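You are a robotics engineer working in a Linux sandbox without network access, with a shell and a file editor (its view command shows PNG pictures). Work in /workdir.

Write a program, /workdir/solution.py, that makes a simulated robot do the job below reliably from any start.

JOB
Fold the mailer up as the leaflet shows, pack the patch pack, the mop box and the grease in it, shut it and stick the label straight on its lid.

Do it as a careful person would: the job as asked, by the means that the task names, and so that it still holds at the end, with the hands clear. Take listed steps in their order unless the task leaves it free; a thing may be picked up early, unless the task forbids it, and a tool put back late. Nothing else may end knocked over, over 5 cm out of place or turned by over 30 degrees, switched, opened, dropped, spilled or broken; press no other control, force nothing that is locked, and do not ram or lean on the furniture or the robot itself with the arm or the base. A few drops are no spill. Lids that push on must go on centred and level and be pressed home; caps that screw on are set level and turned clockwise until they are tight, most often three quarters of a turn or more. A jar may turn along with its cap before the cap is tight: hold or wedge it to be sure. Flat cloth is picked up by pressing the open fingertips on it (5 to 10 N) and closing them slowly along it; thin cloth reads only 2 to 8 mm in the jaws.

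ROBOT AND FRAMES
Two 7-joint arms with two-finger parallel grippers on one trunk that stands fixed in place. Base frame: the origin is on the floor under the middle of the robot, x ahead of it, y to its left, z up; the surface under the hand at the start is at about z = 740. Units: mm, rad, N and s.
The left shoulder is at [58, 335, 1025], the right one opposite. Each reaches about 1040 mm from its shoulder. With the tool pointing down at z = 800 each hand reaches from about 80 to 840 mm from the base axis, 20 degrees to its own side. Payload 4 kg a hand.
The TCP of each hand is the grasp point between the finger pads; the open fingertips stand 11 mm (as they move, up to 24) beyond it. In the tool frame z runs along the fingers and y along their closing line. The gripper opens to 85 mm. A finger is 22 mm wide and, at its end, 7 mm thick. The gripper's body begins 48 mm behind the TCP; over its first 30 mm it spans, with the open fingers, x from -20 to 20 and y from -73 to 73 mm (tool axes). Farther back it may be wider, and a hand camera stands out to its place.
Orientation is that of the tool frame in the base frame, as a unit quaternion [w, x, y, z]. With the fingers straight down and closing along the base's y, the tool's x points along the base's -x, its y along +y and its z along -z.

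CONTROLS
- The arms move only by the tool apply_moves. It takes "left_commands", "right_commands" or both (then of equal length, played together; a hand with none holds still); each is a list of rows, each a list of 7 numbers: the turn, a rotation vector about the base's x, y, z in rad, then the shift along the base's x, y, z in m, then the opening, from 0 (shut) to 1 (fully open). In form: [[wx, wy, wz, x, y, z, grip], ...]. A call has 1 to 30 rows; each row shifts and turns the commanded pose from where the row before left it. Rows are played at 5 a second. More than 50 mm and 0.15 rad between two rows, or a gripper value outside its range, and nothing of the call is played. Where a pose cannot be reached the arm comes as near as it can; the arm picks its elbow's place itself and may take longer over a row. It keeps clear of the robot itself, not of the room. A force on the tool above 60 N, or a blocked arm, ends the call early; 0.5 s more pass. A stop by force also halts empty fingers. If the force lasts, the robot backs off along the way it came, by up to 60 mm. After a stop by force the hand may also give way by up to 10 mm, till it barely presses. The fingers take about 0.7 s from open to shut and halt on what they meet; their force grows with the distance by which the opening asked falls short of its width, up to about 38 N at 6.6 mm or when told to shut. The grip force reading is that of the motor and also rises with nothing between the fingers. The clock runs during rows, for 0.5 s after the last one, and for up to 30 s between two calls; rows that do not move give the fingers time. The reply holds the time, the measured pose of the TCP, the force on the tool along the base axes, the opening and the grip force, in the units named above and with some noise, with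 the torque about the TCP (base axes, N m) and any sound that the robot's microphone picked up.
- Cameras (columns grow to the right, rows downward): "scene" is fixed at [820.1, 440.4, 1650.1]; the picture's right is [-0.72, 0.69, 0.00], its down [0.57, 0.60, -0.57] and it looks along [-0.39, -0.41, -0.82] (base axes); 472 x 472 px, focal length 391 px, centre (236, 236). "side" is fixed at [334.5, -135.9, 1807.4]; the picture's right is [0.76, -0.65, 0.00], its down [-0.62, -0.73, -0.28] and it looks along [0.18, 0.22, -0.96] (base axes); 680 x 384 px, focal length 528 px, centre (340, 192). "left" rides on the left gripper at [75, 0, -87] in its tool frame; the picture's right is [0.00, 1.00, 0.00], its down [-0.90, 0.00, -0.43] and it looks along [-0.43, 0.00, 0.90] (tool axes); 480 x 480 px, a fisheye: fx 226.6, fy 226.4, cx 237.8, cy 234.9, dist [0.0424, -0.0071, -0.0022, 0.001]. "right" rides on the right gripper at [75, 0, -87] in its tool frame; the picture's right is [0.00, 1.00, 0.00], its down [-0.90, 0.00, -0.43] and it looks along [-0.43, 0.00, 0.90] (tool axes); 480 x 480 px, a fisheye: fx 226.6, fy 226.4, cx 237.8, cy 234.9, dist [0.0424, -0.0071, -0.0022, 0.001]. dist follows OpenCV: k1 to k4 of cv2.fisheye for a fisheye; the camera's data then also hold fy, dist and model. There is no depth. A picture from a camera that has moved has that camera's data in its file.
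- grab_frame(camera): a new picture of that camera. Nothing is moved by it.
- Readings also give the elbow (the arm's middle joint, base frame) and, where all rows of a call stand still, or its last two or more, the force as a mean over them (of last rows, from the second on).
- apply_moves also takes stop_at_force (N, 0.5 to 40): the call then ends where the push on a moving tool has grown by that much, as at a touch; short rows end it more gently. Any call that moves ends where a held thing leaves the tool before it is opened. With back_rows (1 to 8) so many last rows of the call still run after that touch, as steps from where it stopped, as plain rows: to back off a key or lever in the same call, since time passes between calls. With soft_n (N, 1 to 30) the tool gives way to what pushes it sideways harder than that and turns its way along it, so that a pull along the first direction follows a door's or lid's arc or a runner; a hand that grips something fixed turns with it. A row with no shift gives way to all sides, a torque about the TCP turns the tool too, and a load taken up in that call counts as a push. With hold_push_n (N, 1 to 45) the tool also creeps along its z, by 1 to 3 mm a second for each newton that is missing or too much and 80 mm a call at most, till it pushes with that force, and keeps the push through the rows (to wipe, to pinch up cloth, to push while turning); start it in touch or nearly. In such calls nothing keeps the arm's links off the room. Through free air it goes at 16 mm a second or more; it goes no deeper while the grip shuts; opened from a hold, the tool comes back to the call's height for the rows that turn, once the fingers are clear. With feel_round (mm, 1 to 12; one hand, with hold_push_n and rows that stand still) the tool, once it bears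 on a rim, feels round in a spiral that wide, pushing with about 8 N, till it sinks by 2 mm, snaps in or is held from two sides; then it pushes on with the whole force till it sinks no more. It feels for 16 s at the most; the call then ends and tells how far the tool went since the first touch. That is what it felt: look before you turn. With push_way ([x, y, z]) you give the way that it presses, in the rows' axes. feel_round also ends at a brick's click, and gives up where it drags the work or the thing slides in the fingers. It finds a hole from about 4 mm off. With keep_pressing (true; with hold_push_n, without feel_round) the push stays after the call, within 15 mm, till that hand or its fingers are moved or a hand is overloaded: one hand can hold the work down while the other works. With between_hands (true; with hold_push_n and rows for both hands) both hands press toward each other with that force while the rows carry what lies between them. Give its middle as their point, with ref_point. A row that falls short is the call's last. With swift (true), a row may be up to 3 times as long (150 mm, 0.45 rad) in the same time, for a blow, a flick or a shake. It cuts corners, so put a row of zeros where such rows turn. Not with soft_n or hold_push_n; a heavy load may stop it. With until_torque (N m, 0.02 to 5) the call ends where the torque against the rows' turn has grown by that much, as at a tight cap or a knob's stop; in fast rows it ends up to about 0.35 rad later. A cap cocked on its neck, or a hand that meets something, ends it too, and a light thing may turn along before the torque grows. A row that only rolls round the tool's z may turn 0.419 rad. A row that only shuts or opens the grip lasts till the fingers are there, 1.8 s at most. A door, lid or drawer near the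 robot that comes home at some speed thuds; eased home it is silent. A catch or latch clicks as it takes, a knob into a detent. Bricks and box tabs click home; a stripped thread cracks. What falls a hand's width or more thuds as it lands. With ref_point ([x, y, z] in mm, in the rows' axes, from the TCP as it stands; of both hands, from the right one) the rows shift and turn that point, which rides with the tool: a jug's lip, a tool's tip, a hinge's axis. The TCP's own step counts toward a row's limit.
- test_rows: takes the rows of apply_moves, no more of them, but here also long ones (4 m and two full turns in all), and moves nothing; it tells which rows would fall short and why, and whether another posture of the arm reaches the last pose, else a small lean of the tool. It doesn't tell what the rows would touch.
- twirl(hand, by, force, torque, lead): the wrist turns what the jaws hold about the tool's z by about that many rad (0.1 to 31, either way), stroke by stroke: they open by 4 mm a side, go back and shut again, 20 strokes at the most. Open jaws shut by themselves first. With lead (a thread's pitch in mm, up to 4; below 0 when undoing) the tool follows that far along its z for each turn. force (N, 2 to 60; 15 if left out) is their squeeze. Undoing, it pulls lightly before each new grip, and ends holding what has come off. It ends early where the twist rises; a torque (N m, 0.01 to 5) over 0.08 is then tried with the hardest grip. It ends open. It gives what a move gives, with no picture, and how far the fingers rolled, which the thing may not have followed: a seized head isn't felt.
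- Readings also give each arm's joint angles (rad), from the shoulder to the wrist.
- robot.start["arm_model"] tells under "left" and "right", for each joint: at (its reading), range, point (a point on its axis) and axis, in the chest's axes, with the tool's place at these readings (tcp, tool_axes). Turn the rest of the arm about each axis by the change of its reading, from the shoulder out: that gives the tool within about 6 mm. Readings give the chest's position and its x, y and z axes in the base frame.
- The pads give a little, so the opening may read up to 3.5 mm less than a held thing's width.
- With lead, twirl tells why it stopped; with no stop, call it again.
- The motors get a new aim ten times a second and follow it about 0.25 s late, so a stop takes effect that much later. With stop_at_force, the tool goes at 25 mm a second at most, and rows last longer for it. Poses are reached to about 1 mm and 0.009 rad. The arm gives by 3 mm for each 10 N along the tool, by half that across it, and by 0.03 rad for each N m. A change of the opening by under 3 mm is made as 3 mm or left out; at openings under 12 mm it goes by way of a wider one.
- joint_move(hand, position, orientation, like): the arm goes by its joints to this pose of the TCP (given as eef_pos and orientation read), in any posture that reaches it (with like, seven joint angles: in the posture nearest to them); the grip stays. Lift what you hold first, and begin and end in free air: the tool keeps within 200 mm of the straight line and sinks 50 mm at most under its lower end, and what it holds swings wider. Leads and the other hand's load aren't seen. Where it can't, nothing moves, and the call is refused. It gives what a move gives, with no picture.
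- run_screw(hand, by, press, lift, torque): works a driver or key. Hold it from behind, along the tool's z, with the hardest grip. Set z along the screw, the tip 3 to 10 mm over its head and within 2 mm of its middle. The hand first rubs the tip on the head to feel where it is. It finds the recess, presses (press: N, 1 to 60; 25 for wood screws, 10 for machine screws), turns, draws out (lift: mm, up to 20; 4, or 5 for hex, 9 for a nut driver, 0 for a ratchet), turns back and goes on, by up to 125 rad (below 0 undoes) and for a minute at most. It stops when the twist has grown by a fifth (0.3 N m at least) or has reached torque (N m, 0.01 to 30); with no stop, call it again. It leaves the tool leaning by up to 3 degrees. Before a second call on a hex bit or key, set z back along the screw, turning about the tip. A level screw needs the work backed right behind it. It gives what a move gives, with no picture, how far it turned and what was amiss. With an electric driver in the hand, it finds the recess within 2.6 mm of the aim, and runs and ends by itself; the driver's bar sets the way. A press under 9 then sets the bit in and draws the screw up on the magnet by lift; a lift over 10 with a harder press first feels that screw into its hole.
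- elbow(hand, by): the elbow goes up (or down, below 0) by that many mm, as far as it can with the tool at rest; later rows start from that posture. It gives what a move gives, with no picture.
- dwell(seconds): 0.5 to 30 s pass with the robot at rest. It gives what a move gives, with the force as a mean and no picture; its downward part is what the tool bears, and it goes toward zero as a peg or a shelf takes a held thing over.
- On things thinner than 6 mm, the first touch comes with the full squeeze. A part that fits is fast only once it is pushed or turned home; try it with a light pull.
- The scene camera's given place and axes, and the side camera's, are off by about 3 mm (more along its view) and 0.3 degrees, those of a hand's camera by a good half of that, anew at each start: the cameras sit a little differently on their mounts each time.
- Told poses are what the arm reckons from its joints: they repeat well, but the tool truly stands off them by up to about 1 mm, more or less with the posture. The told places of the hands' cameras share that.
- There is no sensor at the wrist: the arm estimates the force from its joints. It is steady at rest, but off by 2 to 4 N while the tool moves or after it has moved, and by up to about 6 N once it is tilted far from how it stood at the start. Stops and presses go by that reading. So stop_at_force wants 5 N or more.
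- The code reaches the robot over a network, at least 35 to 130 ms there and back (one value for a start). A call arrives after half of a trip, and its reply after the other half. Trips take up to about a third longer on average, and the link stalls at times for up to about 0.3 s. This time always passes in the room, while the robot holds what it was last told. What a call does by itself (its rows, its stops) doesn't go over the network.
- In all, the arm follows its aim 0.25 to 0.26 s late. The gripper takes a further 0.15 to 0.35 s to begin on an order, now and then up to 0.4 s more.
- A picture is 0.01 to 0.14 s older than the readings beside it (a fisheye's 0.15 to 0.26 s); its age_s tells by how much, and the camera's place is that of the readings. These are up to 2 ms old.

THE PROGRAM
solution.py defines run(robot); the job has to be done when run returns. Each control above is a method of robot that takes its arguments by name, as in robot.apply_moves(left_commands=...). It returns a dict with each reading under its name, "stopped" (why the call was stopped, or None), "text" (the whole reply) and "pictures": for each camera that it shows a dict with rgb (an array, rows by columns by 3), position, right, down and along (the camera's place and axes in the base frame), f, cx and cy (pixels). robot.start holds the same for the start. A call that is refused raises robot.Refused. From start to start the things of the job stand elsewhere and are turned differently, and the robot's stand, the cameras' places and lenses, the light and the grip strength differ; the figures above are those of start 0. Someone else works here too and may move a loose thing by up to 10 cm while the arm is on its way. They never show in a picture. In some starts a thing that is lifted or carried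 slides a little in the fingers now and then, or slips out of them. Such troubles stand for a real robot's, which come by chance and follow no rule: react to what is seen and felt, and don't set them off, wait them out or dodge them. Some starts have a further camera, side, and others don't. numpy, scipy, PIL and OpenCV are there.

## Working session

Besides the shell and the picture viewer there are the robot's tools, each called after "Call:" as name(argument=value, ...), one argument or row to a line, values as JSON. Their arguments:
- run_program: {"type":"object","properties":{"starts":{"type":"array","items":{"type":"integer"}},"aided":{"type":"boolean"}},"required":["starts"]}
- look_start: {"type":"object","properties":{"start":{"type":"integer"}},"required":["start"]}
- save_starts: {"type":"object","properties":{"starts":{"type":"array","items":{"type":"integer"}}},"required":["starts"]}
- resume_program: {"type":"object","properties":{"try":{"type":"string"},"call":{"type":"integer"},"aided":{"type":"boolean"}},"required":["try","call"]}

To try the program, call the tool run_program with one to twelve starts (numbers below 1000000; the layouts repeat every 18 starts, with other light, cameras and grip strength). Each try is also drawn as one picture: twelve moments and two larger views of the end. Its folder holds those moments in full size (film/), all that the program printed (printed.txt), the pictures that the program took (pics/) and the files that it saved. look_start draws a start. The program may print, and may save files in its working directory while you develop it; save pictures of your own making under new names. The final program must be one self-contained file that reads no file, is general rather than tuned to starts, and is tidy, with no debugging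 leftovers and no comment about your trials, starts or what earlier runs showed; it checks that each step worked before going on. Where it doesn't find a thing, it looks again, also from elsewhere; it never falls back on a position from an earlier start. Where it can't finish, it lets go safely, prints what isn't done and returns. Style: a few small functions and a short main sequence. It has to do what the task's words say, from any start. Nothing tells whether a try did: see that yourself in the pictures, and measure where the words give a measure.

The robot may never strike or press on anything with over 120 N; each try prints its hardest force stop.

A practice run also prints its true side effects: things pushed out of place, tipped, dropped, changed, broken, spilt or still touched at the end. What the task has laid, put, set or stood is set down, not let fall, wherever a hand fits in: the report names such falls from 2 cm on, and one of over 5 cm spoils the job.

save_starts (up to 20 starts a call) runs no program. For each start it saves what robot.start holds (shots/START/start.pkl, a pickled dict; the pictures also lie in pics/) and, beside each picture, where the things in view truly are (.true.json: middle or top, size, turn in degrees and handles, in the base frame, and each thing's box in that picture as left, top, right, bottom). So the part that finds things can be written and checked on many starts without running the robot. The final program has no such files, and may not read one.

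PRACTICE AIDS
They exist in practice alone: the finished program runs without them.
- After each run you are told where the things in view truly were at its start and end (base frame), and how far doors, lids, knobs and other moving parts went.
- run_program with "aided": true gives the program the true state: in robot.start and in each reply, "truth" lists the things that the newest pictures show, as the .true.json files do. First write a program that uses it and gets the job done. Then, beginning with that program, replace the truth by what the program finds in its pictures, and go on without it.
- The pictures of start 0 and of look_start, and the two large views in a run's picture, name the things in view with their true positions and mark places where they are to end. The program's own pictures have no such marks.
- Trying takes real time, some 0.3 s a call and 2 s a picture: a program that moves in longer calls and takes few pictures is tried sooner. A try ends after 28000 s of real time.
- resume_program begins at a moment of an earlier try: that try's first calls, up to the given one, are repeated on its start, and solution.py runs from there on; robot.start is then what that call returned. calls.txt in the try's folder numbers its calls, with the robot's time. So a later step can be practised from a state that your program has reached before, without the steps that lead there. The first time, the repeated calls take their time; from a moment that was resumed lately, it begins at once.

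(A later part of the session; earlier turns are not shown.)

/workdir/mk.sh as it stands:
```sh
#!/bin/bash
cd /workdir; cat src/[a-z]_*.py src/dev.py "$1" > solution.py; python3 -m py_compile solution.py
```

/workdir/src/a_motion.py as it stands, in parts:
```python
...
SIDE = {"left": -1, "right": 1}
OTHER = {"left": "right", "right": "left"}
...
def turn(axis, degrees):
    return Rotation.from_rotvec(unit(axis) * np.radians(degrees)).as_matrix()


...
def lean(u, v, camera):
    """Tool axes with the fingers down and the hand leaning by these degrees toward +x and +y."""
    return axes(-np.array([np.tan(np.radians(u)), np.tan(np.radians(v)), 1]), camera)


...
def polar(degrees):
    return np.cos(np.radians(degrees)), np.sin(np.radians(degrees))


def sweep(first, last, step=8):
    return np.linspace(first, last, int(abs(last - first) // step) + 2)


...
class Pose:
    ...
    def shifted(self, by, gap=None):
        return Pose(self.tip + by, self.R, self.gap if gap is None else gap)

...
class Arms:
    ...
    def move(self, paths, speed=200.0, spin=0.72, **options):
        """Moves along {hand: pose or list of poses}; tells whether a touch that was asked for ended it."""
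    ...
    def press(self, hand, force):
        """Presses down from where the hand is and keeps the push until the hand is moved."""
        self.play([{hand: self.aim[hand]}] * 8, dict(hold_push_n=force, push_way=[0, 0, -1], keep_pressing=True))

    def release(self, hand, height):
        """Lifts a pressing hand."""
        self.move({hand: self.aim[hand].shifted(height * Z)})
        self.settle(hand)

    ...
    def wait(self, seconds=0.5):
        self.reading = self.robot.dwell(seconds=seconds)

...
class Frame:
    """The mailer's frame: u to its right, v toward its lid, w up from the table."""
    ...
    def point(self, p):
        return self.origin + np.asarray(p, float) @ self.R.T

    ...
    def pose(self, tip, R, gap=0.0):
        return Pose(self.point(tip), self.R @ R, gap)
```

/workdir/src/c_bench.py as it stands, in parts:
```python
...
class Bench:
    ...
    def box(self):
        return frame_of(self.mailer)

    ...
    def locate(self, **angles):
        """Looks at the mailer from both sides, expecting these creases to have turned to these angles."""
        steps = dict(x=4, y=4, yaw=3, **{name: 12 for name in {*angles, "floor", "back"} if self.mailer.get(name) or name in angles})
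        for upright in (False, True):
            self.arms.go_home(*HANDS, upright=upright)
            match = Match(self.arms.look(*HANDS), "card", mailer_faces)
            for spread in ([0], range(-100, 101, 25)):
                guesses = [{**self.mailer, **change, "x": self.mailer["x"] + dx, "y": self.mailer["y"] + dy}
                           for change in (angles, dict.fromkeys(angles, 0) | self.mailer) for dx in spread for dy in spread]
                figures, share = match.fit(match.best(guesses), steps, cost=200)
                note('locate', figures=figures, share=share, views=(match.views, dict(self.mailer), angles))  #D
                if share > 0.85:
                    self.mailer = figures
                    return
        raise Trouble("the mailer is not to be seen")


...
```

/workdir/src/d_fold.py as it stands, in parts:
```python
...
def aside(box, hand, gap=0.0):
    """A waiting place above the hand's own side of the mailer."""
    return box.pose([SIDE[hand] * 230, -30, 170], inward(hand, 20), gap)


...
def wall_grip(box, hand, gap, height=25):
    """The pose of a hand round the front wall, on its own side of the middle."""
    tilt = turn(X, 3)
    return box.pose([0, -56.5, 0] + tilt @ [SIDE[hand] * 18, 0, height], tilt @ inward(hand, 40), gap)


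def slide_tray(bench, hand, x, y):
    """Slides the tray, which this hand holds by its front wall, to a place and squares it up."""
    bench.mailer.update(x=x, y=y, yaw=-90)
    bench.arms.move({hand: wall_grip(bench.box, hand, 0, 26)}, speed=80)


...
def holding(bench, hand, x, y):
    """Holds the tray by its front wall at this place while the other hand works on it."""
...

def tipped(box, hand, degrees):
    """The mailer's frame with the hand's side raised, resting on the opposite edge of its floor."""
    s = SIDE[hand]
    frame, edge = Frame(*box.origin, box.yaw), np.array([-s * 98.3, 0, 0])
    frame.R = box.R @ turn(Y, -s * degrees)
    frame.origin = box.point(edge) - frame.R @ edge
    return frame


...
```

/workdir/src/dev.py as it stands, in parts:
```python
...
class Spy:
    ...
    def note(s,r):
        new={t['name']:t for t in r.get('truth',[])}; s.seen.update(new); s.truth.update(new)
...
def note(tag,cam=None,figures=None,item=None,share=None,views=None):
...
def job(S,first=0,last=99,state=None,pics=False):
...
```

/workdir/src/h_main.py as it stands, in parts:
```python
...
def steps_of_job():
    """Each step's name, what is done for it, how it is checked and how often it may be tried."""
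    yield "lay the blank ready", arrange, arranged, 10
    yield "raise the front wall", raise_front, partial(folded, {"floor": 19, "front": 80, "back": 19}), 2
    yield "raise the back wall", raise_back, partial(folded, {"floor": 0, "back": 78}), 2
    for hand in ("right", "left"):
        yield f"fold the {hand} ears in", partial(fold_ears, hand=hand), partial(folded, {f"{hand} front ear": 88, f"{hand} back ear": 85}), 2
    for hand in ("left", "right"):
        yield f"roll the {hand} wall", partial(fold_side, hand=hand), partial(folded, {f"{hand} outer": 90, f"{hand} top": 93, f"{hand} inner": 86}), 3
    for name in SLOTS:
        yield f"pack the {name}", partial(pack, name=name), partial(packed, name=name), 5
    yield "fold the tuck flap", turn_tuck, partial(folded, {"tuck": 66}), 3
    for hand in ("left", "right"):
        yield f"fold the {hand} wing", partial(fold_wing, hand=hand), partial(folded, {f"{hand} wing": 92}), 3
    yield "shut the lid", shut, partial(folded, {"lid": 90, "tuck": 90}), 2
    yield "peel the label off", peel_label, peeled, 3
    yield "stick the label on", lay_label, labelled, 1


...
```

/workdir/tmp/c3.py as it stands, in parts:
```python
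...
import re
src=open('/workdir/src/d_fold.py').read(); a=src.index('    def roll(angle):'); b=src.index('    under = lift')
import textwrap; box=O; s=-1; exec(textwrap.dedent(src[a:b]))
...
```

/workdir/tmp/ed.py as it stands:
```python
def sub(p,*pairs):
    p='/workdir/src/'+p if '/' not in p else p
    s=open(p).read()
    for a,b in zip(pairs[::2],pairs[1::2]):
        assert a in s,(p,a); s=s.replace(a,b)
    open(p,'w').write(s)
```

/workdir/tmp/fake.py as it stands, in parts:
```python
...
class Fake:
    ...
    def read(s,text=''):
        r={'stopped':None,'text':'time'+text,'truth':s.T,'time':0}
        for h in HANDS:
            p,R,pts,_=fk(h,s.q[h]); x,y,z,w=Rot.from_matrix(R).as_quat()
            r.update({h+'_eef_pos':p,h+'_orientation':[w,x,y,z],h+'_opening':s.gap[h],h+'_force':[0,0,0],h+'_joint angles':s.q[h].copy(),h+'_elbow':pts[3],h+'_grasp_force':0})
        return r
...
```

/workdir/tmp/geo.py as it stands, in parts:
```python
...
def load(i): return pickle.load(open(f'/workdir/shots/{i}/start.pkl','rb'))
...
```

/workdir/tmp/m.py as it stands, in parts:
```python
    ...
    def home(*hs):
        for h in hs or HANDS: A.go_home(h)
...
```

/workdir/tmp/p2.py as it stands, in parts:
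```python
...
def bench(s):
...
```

```bash
cd /workdir; cat > tmp/n.sh <<'E'
#!/bin/bash
# notes of a run, without the holder and the ears
cut -c1-260 /workdir/runs/$1*/notes.txt | sed -E 's/ [lr]W=1[01]//; s/ \|r \(1[0-9],-5[^|]*//; s/\|l \(-1[0-9],-5[^|]*//; s/ [lr][FB]E=[89][0-9]//g; s/; the commanded pose is now the measured one//'
E
chmod +x tmp/n.sh; tmp/n.sh 041
```

```text
=== 5 roll the left wall from call 136 t=317
[139] wall gripped: M(-1.0,0.7,1.1) 0 t0 | F=87 B=83
[141] carried: M(-1.0,0.0,1.1) 0 t0 | F=87 B=82
[148] rolled: M(-2.0,3.0,0.1) 0 t0 | F=86 lO=90 lT=65 lI=113 |l (-97,-11,18) d(0,-1,-0) f(-0,1,-0) g14.7
[150] out 4 down 0: M(-3.0,3.0,1.1) 0 t0 | F=86 lO=90 lT=65 lI=115 |l (-99,-11,18) d(2,-1,-0) f(2,0,-2) g15.2
[152] out 4 down 5: M(-3.0,3.0,0.1) 0 t0 | F=86 lO=90 lT=65 lI=115 |l (-99,-11,14) d(2,-1,1) f(2,-0,2) g15.2
[154] out 7 down 5: M(-4.0,2.0,0.1) 0 t0 | F=86 lO=90 lT=65 lI=115 |l (-100,-11,14) d(4,-1,0) f(4,-1,1) g15.6
[156] out 7 down 9: M(-4.0,2.0,0.1) 0 t0 | F=86 lO=90 lT=64 lI=116 |l (-101,-11,11) d(3,-1,2) f(3,-0,2) g15.6
[158] out 7 down 13: M(-4.0,2.0,0.1) 0 t0 | F=86 lO=90 lT=64 lI=115 |l (-101,-11,7) d(3,-1,1) f(5,-0,3) g15.6
[160] on top: M(-4.0,2.0,0.1) 0 t0 | F=86 lO=41 lT=40 lI=79 |l (-94,3,70) d(-1,-1,-1) f(-0,2,-1) g0.0
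[162] pressed: M(-4.0,2.0,0.1) 0 t0 | F=86 lO=44 lT=39 lI=83 |l (-89,4,66) d(4,-0,-5) f(2,-8,31) g0.0
=== 6 roll the right wall from call 169 t=374
[174] wall gripped: M(-1.0,-1.0,0.1) 0 t0 | F=87 B=82 lO=43 lT=36 lI=69 
[176] carried: M(-0.0,-1.0,1.1) 0 t1 | F=86 B=81 lO=43 lT=36 lI=68 
[182] near 84 72: M(-2.0,2.0,0.1) 1 t0 | F=87 lO=43 lI=68 rO=90 rT=48 rI=10 |r (92,-20,67) d(-0,-0,1) f(-0,-3,1) g21.2
[184] near 85 65: M(-2.0,2.0,0.1) 1 t0 | F=87 lO=43 lI=68 rO=90 rT=59 rI=12 |r (92,-20,63) d(-1,0,3) f(-0,-4,5) g19.6
[186] near 85 61: M(-2.0,2.0,0.1) 1 t0 | F=87 lO=43 lI=68 rO=90 rT=67 rI=12 |r (91,-19,61) d(-2,1,5) f(2,-3,8) g19.6
[188] near 85 58: M(-2.0,2.0,0.1) 1 t0 | F=87 lO=43 lI=68 rO=90 rT=78 rI=12 |r (91,-19,58) d(-2,1,6) f(-0,-1,9) g20.7
[190] near 85 55: M(-2.0,2.0,0.1) 1 t0 | F=87 lO=43 lI=68 rO=90 rT=88 rI=12 |r (91,-19,55) d(-2,1,6) f(-1,-2,9) g20.7
[192] near 85 70: M(-2.0,2.0,0.1) 1 t0 | F=87 lO=43 lI=68 rO=90 rT=60 rI=5 |r (93,-20,64) d(-0,-0,-0) f(-1,1,-2) g18.4
[194] rolled: M(-1.0,2.0,0.1) 1 t0 | F=87 lO=43 lI=68 rO=90 rT=78 rI=102 |r (93,-10,15) d(-3,-0,3) f(-3,-2,1) g12.9
[196] on top: M(-1.0,2.0,1.1) 1 t0 | F=87 lO=43 lI=68 rO=90 rT=78 rI=101 |r (92,4,70) d(-1,0,-1) f(1,-1,-1) g0.0
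   [197] heard: click, click
[198] pressed: M(-1.0,2.0,0.1) 1 t0 | F=87 lO=43 lI=68 rO=90 rT=94 rI=86 |r (91,4,63) d(-2,-0,-8) f(3,-12,33) g0.0
```

```bash
cd /workdir/tmp; cp d_keep.py ../src/d_fold.py; python3 - <<'E'
from ed import sub
s=open('/workdir/src/d_fold.py').read()
a=s.index('def tipped('); 
s=s[:a]+'''def hinged(box, u, degrees):
    """The mailer's frame turned about the edge of its floor at this u, with the opposite side going up."""
    frame = Frame(*box.origin, box.yaw)
    frame.R = box.R @ turn(Y, np.sign(u) * degrees)
    frame.origin = box.point(u * X) - frame.R @ (u * X)
    return frame


def straddle(box, hand, u, v, w, out=35, forward=22):
    """The pose with one fingertip at this place and the other against the outside of the upright side wall."""
    s, (cos, sin) = SIDE[hand], polar(out)
    gap = max(0.0, (101 - u) / cos)
    return box.pose([s * (u + gap / 2 * cos), v, w - gap / 2 * sin], lean(s * out, -forward, Y), gap)


def rolling(box, hand, angle):
    """The pose in which the inner wall is turned by this angle over the outer one."""
    cos, sin = polar(angle)
    radius = np.interp(angle, [120, 150, 180], [38, 41, 47])
    u = np.interp(angle, [60, 120], [98.3, 91.5]) - radius * sin + np.interp(angle, [0, 90, 180], [12, 6, 1.4]) * cos
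    w = 59.5 + radius * cos + np.interp(angle, [0, 90, 180], [0, 4, 0])
    return straddle(box, hand, u, np.interp(angle, [0, 45, 150], [-48, -30, -10]), w,
                    np.interp(angle, [0, 45, 105, 172], [30, 35, 35, 0]), np.interp(angle, [0, 60], [35, 22]))


def raise_side(arms, box, hand):
    """Tips the tray to get a finger under a flat side flap, raises the flap and creases its narrow top."""
    s, holder = SIDE[hand], OTHER[hand]

    def lift(angle, v=-48):
        cos, sin = polar(angle)
        return box.pose([s * (109 + 70 * cos), v, 1.4 + 70 * sin - np.interp(angle, [32, 60, 90], [26, 19, 5])], lean(s * 30, -35, Y))

    under = lift(32, -85)
    arms.move({holder: wall_grip(hinged(box, -s * 98.3, 10), holder, 0, 23), hand: [under.shifted(90 * Z), under]})
    arms.move({hand: lift(32)}, speed=80)
    arms.move({holder: wall_grip(box, holder, 0, 19)}, speed=40)
    arms.move({hand: [lift(angle) for angle in sweep(32, 90)] + [rolling(box, hand, angle) for angle in sweep(0, 70)]}, speed=110)


def catch_side(arms, box, hand, angle):
    """Takes a side wall that has sprung back to this angle and sets it upright again."""
    def round_wall(fallen, lift=0):
        return straddle(hinged(box, SIDE[hand] * 98.3, fallen), hand, 54, -20, 57 + lift, 35 - fallen / 2)

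    start = round_wall(90 - angle, 30)
    arms.move({OTHER[hand]: wall_grip(box, OTHER[hand], 0, 19), hand: [start.shifted(80 * Z), start.shifted(0, start.gap + 16)]})
    arms.move({hand: [round_wall(fallen) for fallen in sweep(90 - angle, 0)] + [rolling(box, hand, 80)]}, speed=60)


def lock_side(arms, box, hand):
    """Creases the narrow top of an upright side wall, rolls the inner wall over the ears and presses its tabs home."""
    arms.move({hand: [straddle(box, hand, 85, -20, w) for w in (72, 53)]}, speed=60)
    arms.wait(2)
    note('creased', hand)  #D
    arms.move({hand: [straddle(box, hand, 85, -20, 68)] + [rolling(box, hand, angle) for angle in sweep(85, 180)]}, speed=90)
    note('rolled', hand)  #D
    top = box.pose([SIDE[hand] * 93, 4, 71], lean(0, -22, Y))
    arms.move({hand: [arms.aim[hand].shifted(0, gap=26)] * 2 + [top.shifted(10 * Z, gap=26)] + [top.shifted(10 * Z)] * 3 + [top]})
    note('on top', hand)  #D
    arms.press(hand, 32)
    if "click" not in arms.reading["text"]:
        arms.press(hand, 40)
    note('pressed', hand)  #D
    arms.release(hand, 40)
    arms.move({hand: aside(box, hand)})


def fold_side(bench, hand):
    with holding(bench, OTHER[hand], 580, bench.middle + (-15 if hand == "left" else 50)):
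        angle = bench.mailer.get(f"{hand} outer", 0)
        if angle < 20:
            raise_side(bench.arms, bench.box, hand)
        else:
            catch_side(bench.arms, bench.box, hand, angle)
        note('raised', hand)  #D
        lock_side(bench.arms, bench.box, hand)
        slide_tray(bench, OTHER[hand], 555, bench.middle)
'''
s=s.replace("raises the flap and creases its narrow top.","and raises the flap.")
open('/workdir/src/d_fold.py','w').write(s)
sub('c_bench.py','''                guesses = [{**self.mailer, **change, "x": self.mailer["x"] + dx, "y": self.mailer["y"] + dy}
                           for change in (angles, dict.fromkeys(angles, 0) | self.mailer) for dx in spread for dy in spread]
''','''                guesses = [{**before, **change, "x": before["x"] + dx, "y": before["y"] + dy}
                           for change in (angles, halfway, {}) for dx in spread for dy in spread]
''','''        steps = dict(x=4, y=4, yaw=3, **{name: 12 for name in {*angles, "floor", "back"} if self.mailer.get(name) or name in angles})
''','''        before = dict.fromkeys(angles, 0) | self.mailer
        halfway = {name: (before[name] + angle) / 2 for name, angle in angles.items()}
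        steps = dict(x=4, y=4, yaw=3, **{name: 12 for name in before if name in angles or name == "back"})
''')
sub('h_main.py','{"floor": 0, "back": 78}','{"floor": 0, "front": 80, "back": 80}')
E
cat > ../tmp/job2.py <<'E'
ONCE=False
def main(S):
    global steps_of_job
    old=steps_of_job
    def steps_of_job():
        for i,s in enumerate(old()):
            if i==5: DEV['B'].locate(**s[2].args[0])
            yield s
    job(S,5,99,STATE,1)
E
python3 - <<'E'
import pickle,base64,zlib
d=pickle.load(open('/workdir/runs/041_start29/states.pkl','rb'))[6]; print(d['n'])
open('job2.py','a').write(f"STATE={base64.b64encode(zlib.compress(pickle.dumps(d))).decode()!r}\n")
E
sed -i "s/if i==5: DEV\['B'\].locate/if i==5: DEV['B'].mailer.update({'left front ear':88,'left back ear':85,'right front ear':88,'right back ear':85}); DEV['B'].locate/" job2.py; cd ..; ./mk.sh tmp/job2.py
```

```text
169
```

Call:
resume_program(
  try="041_start29",
  call=33,
  aided=true,
)

```text
start 29: the program ran to its end; ended at 271 s after 99 calls; force stops 0; side effects: none; picture: runs/042_start29/film.png
truly, at the start (base frame, mm): mailer middle [521.0, 54.0, 741.0], turned -86.0 degrees; patch pack middle [576.0, 365.0, 749.0], turned -75.0 degrees; mailer inside top [525.0, 55.0, 743.0], turned -86.0 degrees; mop box middle [473.0, 408.0, 748.0], turned 77.0 degrees; grease middle [593.0, -319.0, 750.0], turned -99.0 degrees; label middle [660.0, -305.0, 816.0], turned -69.0 degrees; mailer right inner wall middle [533.0, -137.0, 741.0], turned to 0.0 degrees (shut 90.0, open 0.0); mailer right wall top middle [531.0, -105.0, 741.0], turned to 0.0 degrees (shut 90.0, open 0.0); mailer right outer wall middle [529.0, -73.0, 741.0], turned to -0.0 degrees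 (shut 90.0, open 0.0); mailer right front ear middle [445.0, -71.0, 741.0], turned to -0.0 degrees (shut 90.0, open 0.0); label feeder middle [709.0, -286.0, 777.0], turned -69.0 degrees; mailer right back ear middle [613.0, -60.0, 741.0], turned to 0.0 degrees (shut 90.0, open 0.0); mailer left front ear middle [429.0, 168.0, 741.0], turned to -0.0 degrees (shut 90.0, open 0.0); mailer left outer wall middle [513.0, 182.0, 741.0], turned to -0.0 degrees (shut 90.0, open 0.0); mailer left wall top middle [511.0, 214.0, 741.0], turned to 0.0 degrees (shut 90.0, open 0.0); mailer left inner wall middle [509.0, 246.0, 741.0], turned to 0.0 degrees (shut 90.0, open 0.0)
truly, at the end (base frame, mm): mailer middle [571.0, 14.0, 742.0], turned -67.0 degrees; patch pack middle [576.0, 365.0, 749.0], turned -75.0 degrees; mailer inside top [575.0, 16.0, 743.0], turned -67.0 degrees; mop box middle [473.0, 408.0, 748.0], turned 77.0 degrees; grease middle [593.0, -319.0, 750.0], turned -99.0 degrees; label middle [660.0, -305.0, 816.0], turned -69.0 degrees; mailer left inner wall middle [494.0, 190.0, 742.0], turned to 0.0 degrees (shut 90.0, open 0.0); mailer left wall top middle [507.0, 161.0, 742.0], turned to 1.0 degrees (shut 90.0, open 0.0); mailer left back ear middle [599.0, 157.0, 751.0], turned to -1.0 degrees (shut 90.0, open 0.0); mailer left outer wall middle [520.0, 131.0, 742.0], turned to -0.0 degrees (shut 90.0, open 0.0); mailer right front ear middle [541.0, -129.0, 742.0], turned to 0.1 degrees (shut 90.0, open 0.0); mailer left lid wing middle [677.0, 179.0, 782.0], turned to 0.1 degrees (shut 90.0, open 0.0); mailer left front ear middle [446.0, 91.0, 742.0], turned to 0.1 degrees (shut 90.0, open 0.0); mailer right inner wall middle [647.0, -161.0,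 742.0], turned to -0.0 degrees (shut 90.0, open 0.0); mailer right wall top middle [635.0, -132.0, 742.0], turned to -0.0 degrees (shut 90.0, open 0.0); label feeder middle [709.0, -286.0, 777.0], turned -69.0 degrees
truly, parts that move: mailer right inner wall turns from 90 (shut) to 0 (open) degrees: 0 at the start, 0 to 0 on the way, -0 at the end; mailer right wall top turns from 90 (shut) to 0 (open) degrees: 0 at the start, 0 to 0 on the way, -0 at the end; mailer right outer wall turns from 90 (shut) to 0 (open) degrees: -0 at the start, -0 to 1.7 on the way, 0.1 at the end; mailer right front ear turns from 90 (shut) to 0 (open) degrees: -0 at the start, -0 to 0.1 on the way, 0.1 at the end; mailer right back ear turns from 90 (shut) to 0 (open) degrees: 0 at the start, 0 to 0.1 on the way, 0.1 at the end; mailer left front ear turns from 90 (shut) to 0 (open) degrees: -0 at the start, -0 to 0.1 on the way, 0.1 at the end; mailer left outer wall turns from 90 (shut) to 0 (open) degrees: -0 at the start, -0 to 1.3 on the way, -0 at the end; mailer left wall top turns from 90 (shut) to 0 (open) degrees: 0 at the start, 0 to 1 on the way, 1 at the end
FAILED 5 roll the left wall it was not seen to work
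```

```bash
cd /workdir && ls && cat mk.sh dev.sh && wc -l src/*.py && cat tmp/job2.py
```

```text
__pycache__
dev.sh
mk.sh
pics
runs
shots
solution.py
src
start0
tmp
#!/bin/bash
cd /workdir; cat src/[a-z]_*.py src/dev.py "$1" > solution.py; python3 -m py_compile solution.py
#!/bin/bash
# dev.sh [first last [RUNDIR]] ; PICS=1 for extra pictures
cd /workdir; python3 - "$@" <<'P'
import sys,pickle,base64,zlib,glob,os
a=sys.argv[1:]; first,last=(int(a[0]),int(a[1])) if a else (0,99); st=None
if len(a)>2:
    d=pickle.load(open(glob.glob(f'runs/{a[2]}*/states.pkl')[0],'rb'))[first]; st=base64.b64encode(zlib.compress(pickle.dumps(d))).decode(); print('resume at call',d['n'])
open('tmp/job.py','w').write(f"ONCE={bool(os.environ.get('ONCE'))}\ndef main(S): job(S,{first},{last},{st!r},{int(os.environ.get('PICS',0))})\n")
P
./mk.sh tmp/job.py
  236 src/a_motion.py
  251 src/b_vision.py
  268 src/c_bench.py
  254 src/d_fold.py
   67 src/dev.py
   45 src/e_pack.py
   88 src/f_shut.py
  115 src/g_label.py
   63 src/h_main.py
 1387 total
ONCE=False
def main(S):
    global steps_of_job
    old=steps_of_job
    def steps_of_job():
        for i,s in enumerate(old()):
            if i==5: DEV['B'].mailer.update({'left front ear':88,'left back ear':85,'right front ear':88,'right back ear':85}); DEV['B'].locate(**s[2].args[0])
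            yield s
    job(S,5,99,STATE,1)
STATE='eJztnF1sU2UYx/uxjkU+1BBRDBeLGpwx4mcixoVWegHSMHFOjR+RtF23U2nX2bWTGZZ0fGwUzoWRF7KJUSHGCEGUKIkmC9uFhBBBLghcaIyJGiEmKJJANELw7LTFjnXrec97ntOX9f+7WMvZ+/z7f36nu2GFTM32i06HTi9rUJ0dLLBHdb7F1Hkd6Xhnz6LV4UQysiiejqWiwWQy2MPU2q5wMBZMsm1M9ehntMfWVE9nZOyKq20xy24eYM2sIeBWnY2sqalpxVUN/UvAkWIhf51r3oGDlxcO+Fi/dk6tjQejsUiS6S+/lq2836U6e5jiUWb66/RevlW5k4ord3H8uLsn+CZb8bGWrnraYolEkgUc2rNkoiNVHPJ2S/58TSgYXlP8nS+fz3/n5mS0XUnV66P1EW3DokOjL+UPzckdGgu5/szfLxbOxCJtk+QcK+TM1s+UisnkY9JqTTKRiDPFrc5anYyEEx1dqWQ6nNI0K7XqjI7W3P3Ypu27ifmdIZaz7gwcWvmas58pdaor9HDxzVhX4mZkl37jzt9+AAAAAAAAAAAAAAAAAAAAAAAAAAAAAAAAAAAAAAAAAAAAAAAAAAAAAAAAAAAAAAAAAAAAACDBCSYBckmBXFIglxTIJQV2KYFdSmCXEtilBHYpgV1KYJcS2KUEdimBXUpglxLIpQTvXUpglxLYpQRyKcF71whmNcCuAUx7gN3ymBcBueUxr0LAbtXohV1KzKuA3fKYdwG75TGvAnLLUxG71aJXwATslkVABeyWBXYpETABu2URUAG75YFdQgRMwG5ZzJsQkQu7ZVQIya0Wu2bfvGJyYZdSLuxOZUJUbrXY5VYhLBZ2J1dhjVwjdqfFXaiIXAPWxh++YU3zmLBK7pS/x5/0lWg90MChwha5+re55ySFQ4ZVbqfQZHZOVozLEFZa3pLpQVkxbENMpzFJpgdlxagOIZkGJZmflBZrtRnEfBV75YhDbdKwI4FRiaEVaViRwKjEkGo0rkhgVGIoJXIpEpmVFkqJXIZEZqWFUiKXIaFhWSF0yClIaFhOKB1yChIalhJKhdyCxKYlhFIhrx+xaRkhNMjtR3BcQugEcusRHJcRMn/8ekTnJYRKnwk7ovMSQqXPhB3hAPkgsmdGjnCAfBDZMyVHOEA6jG/Dr5BXjnCAdHAsY0IipxzxBMngWcWMRi434gmywbOJOZPG3YgnSAfPImZlGnUjniAdPHsICDXiRjxBPnjWEHJa3o1wgJRcK11cn+ZD/ZbYpTNRYSz51NPk4dUtV6eSdu3cs0JQ2S0XbOOKlYTK7pTB9q1XaSpg177lKo/ddu3bTArstWvfXnJgp137tpIFGrulYm1bSSKI7E7ItWsfubDJrl3rSAaVXafRc9Maers2LSIlZHanx38eIAid3dJ/91ldENoFsEsK7IpR0CD+0RnoLVD6NzslzkEvP4Z1iNmtTr2GfQjKrUK9HD6E5VadXg4jFsitMr8cRqyRW01+OYRYJrd69FqoDHonALuUQC4hkEsK7FICuZTAbgGCWlUp175idmolW2LiUuO3M7qo9T1sx+oVrNxHrjYSbJDbwaJ1KKrZigV96boLlitV1l5MdLSvq6Vubwi7Dkv+NRdRuWkgV+J20jQ3WV/yetJUN9Ve9n7ydDdRX/Z+MnXnri97P7m6c9aXvZ9s3bnqy95Pvu4c9WXvJ2N3ACrG9sPu3BOWYiHVEwuGIjHWoHiUmf66scuZwY0+1s+a2f+XHM6u0aJLJ37uXX90QzZ3atnoszX6mRRTa9oTwXFZjlsyE7J8q4ovueYdOHh54UAh64VMIcsTTUXiXayXNag3dQZTYaW+MxheUwh/d2hoaP6/fcVJx49p7OieIrz54N7Tj329XAufEU901ocSawtx3nMnl8R39RbPnnl9/2+/t/RMHud7rnnIvc7fr8XVticjwa5IIW3Omp8+7+5dXzw699f7nnr/wjiL16W1tM7+Krt7SYqlVU+XEm1L6avXxCLaM+Vx5YmAYxNTnhzQzjYEnAG39oc61dW2mGU35665lVlNTU0rrmroXwKaxFDWf8dfX2w5Wf/9Fe/Zs3VnRndcGOm67dy+V4/O9eXufjLarkyWv1mbTvZt2OV49Ir3g9OOwcGO895PFxyO3vveDH06rbqD0fhYTaVPpKF+xx/q8+mPmTd8uphuVX+NErkBdz9Tdmb9y48Pfvf0Izveabyq8+dIpvv2e+7+cWvjnQ80L7106x8jRw79sO/E3t3DF2duSX3yy6mR/KO39cHltXtfyQzPz58be51lhZ+OAaaopZfZWaiqZHJVP2wdNVp1j+eZ1ZET+4dzr3HeG9340benXt42v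CBXwXv+gvPIXZ2fNV7KV/wn/7g2OrB1zrH4tZWuq5pOL/oP1D+yzg=='
```

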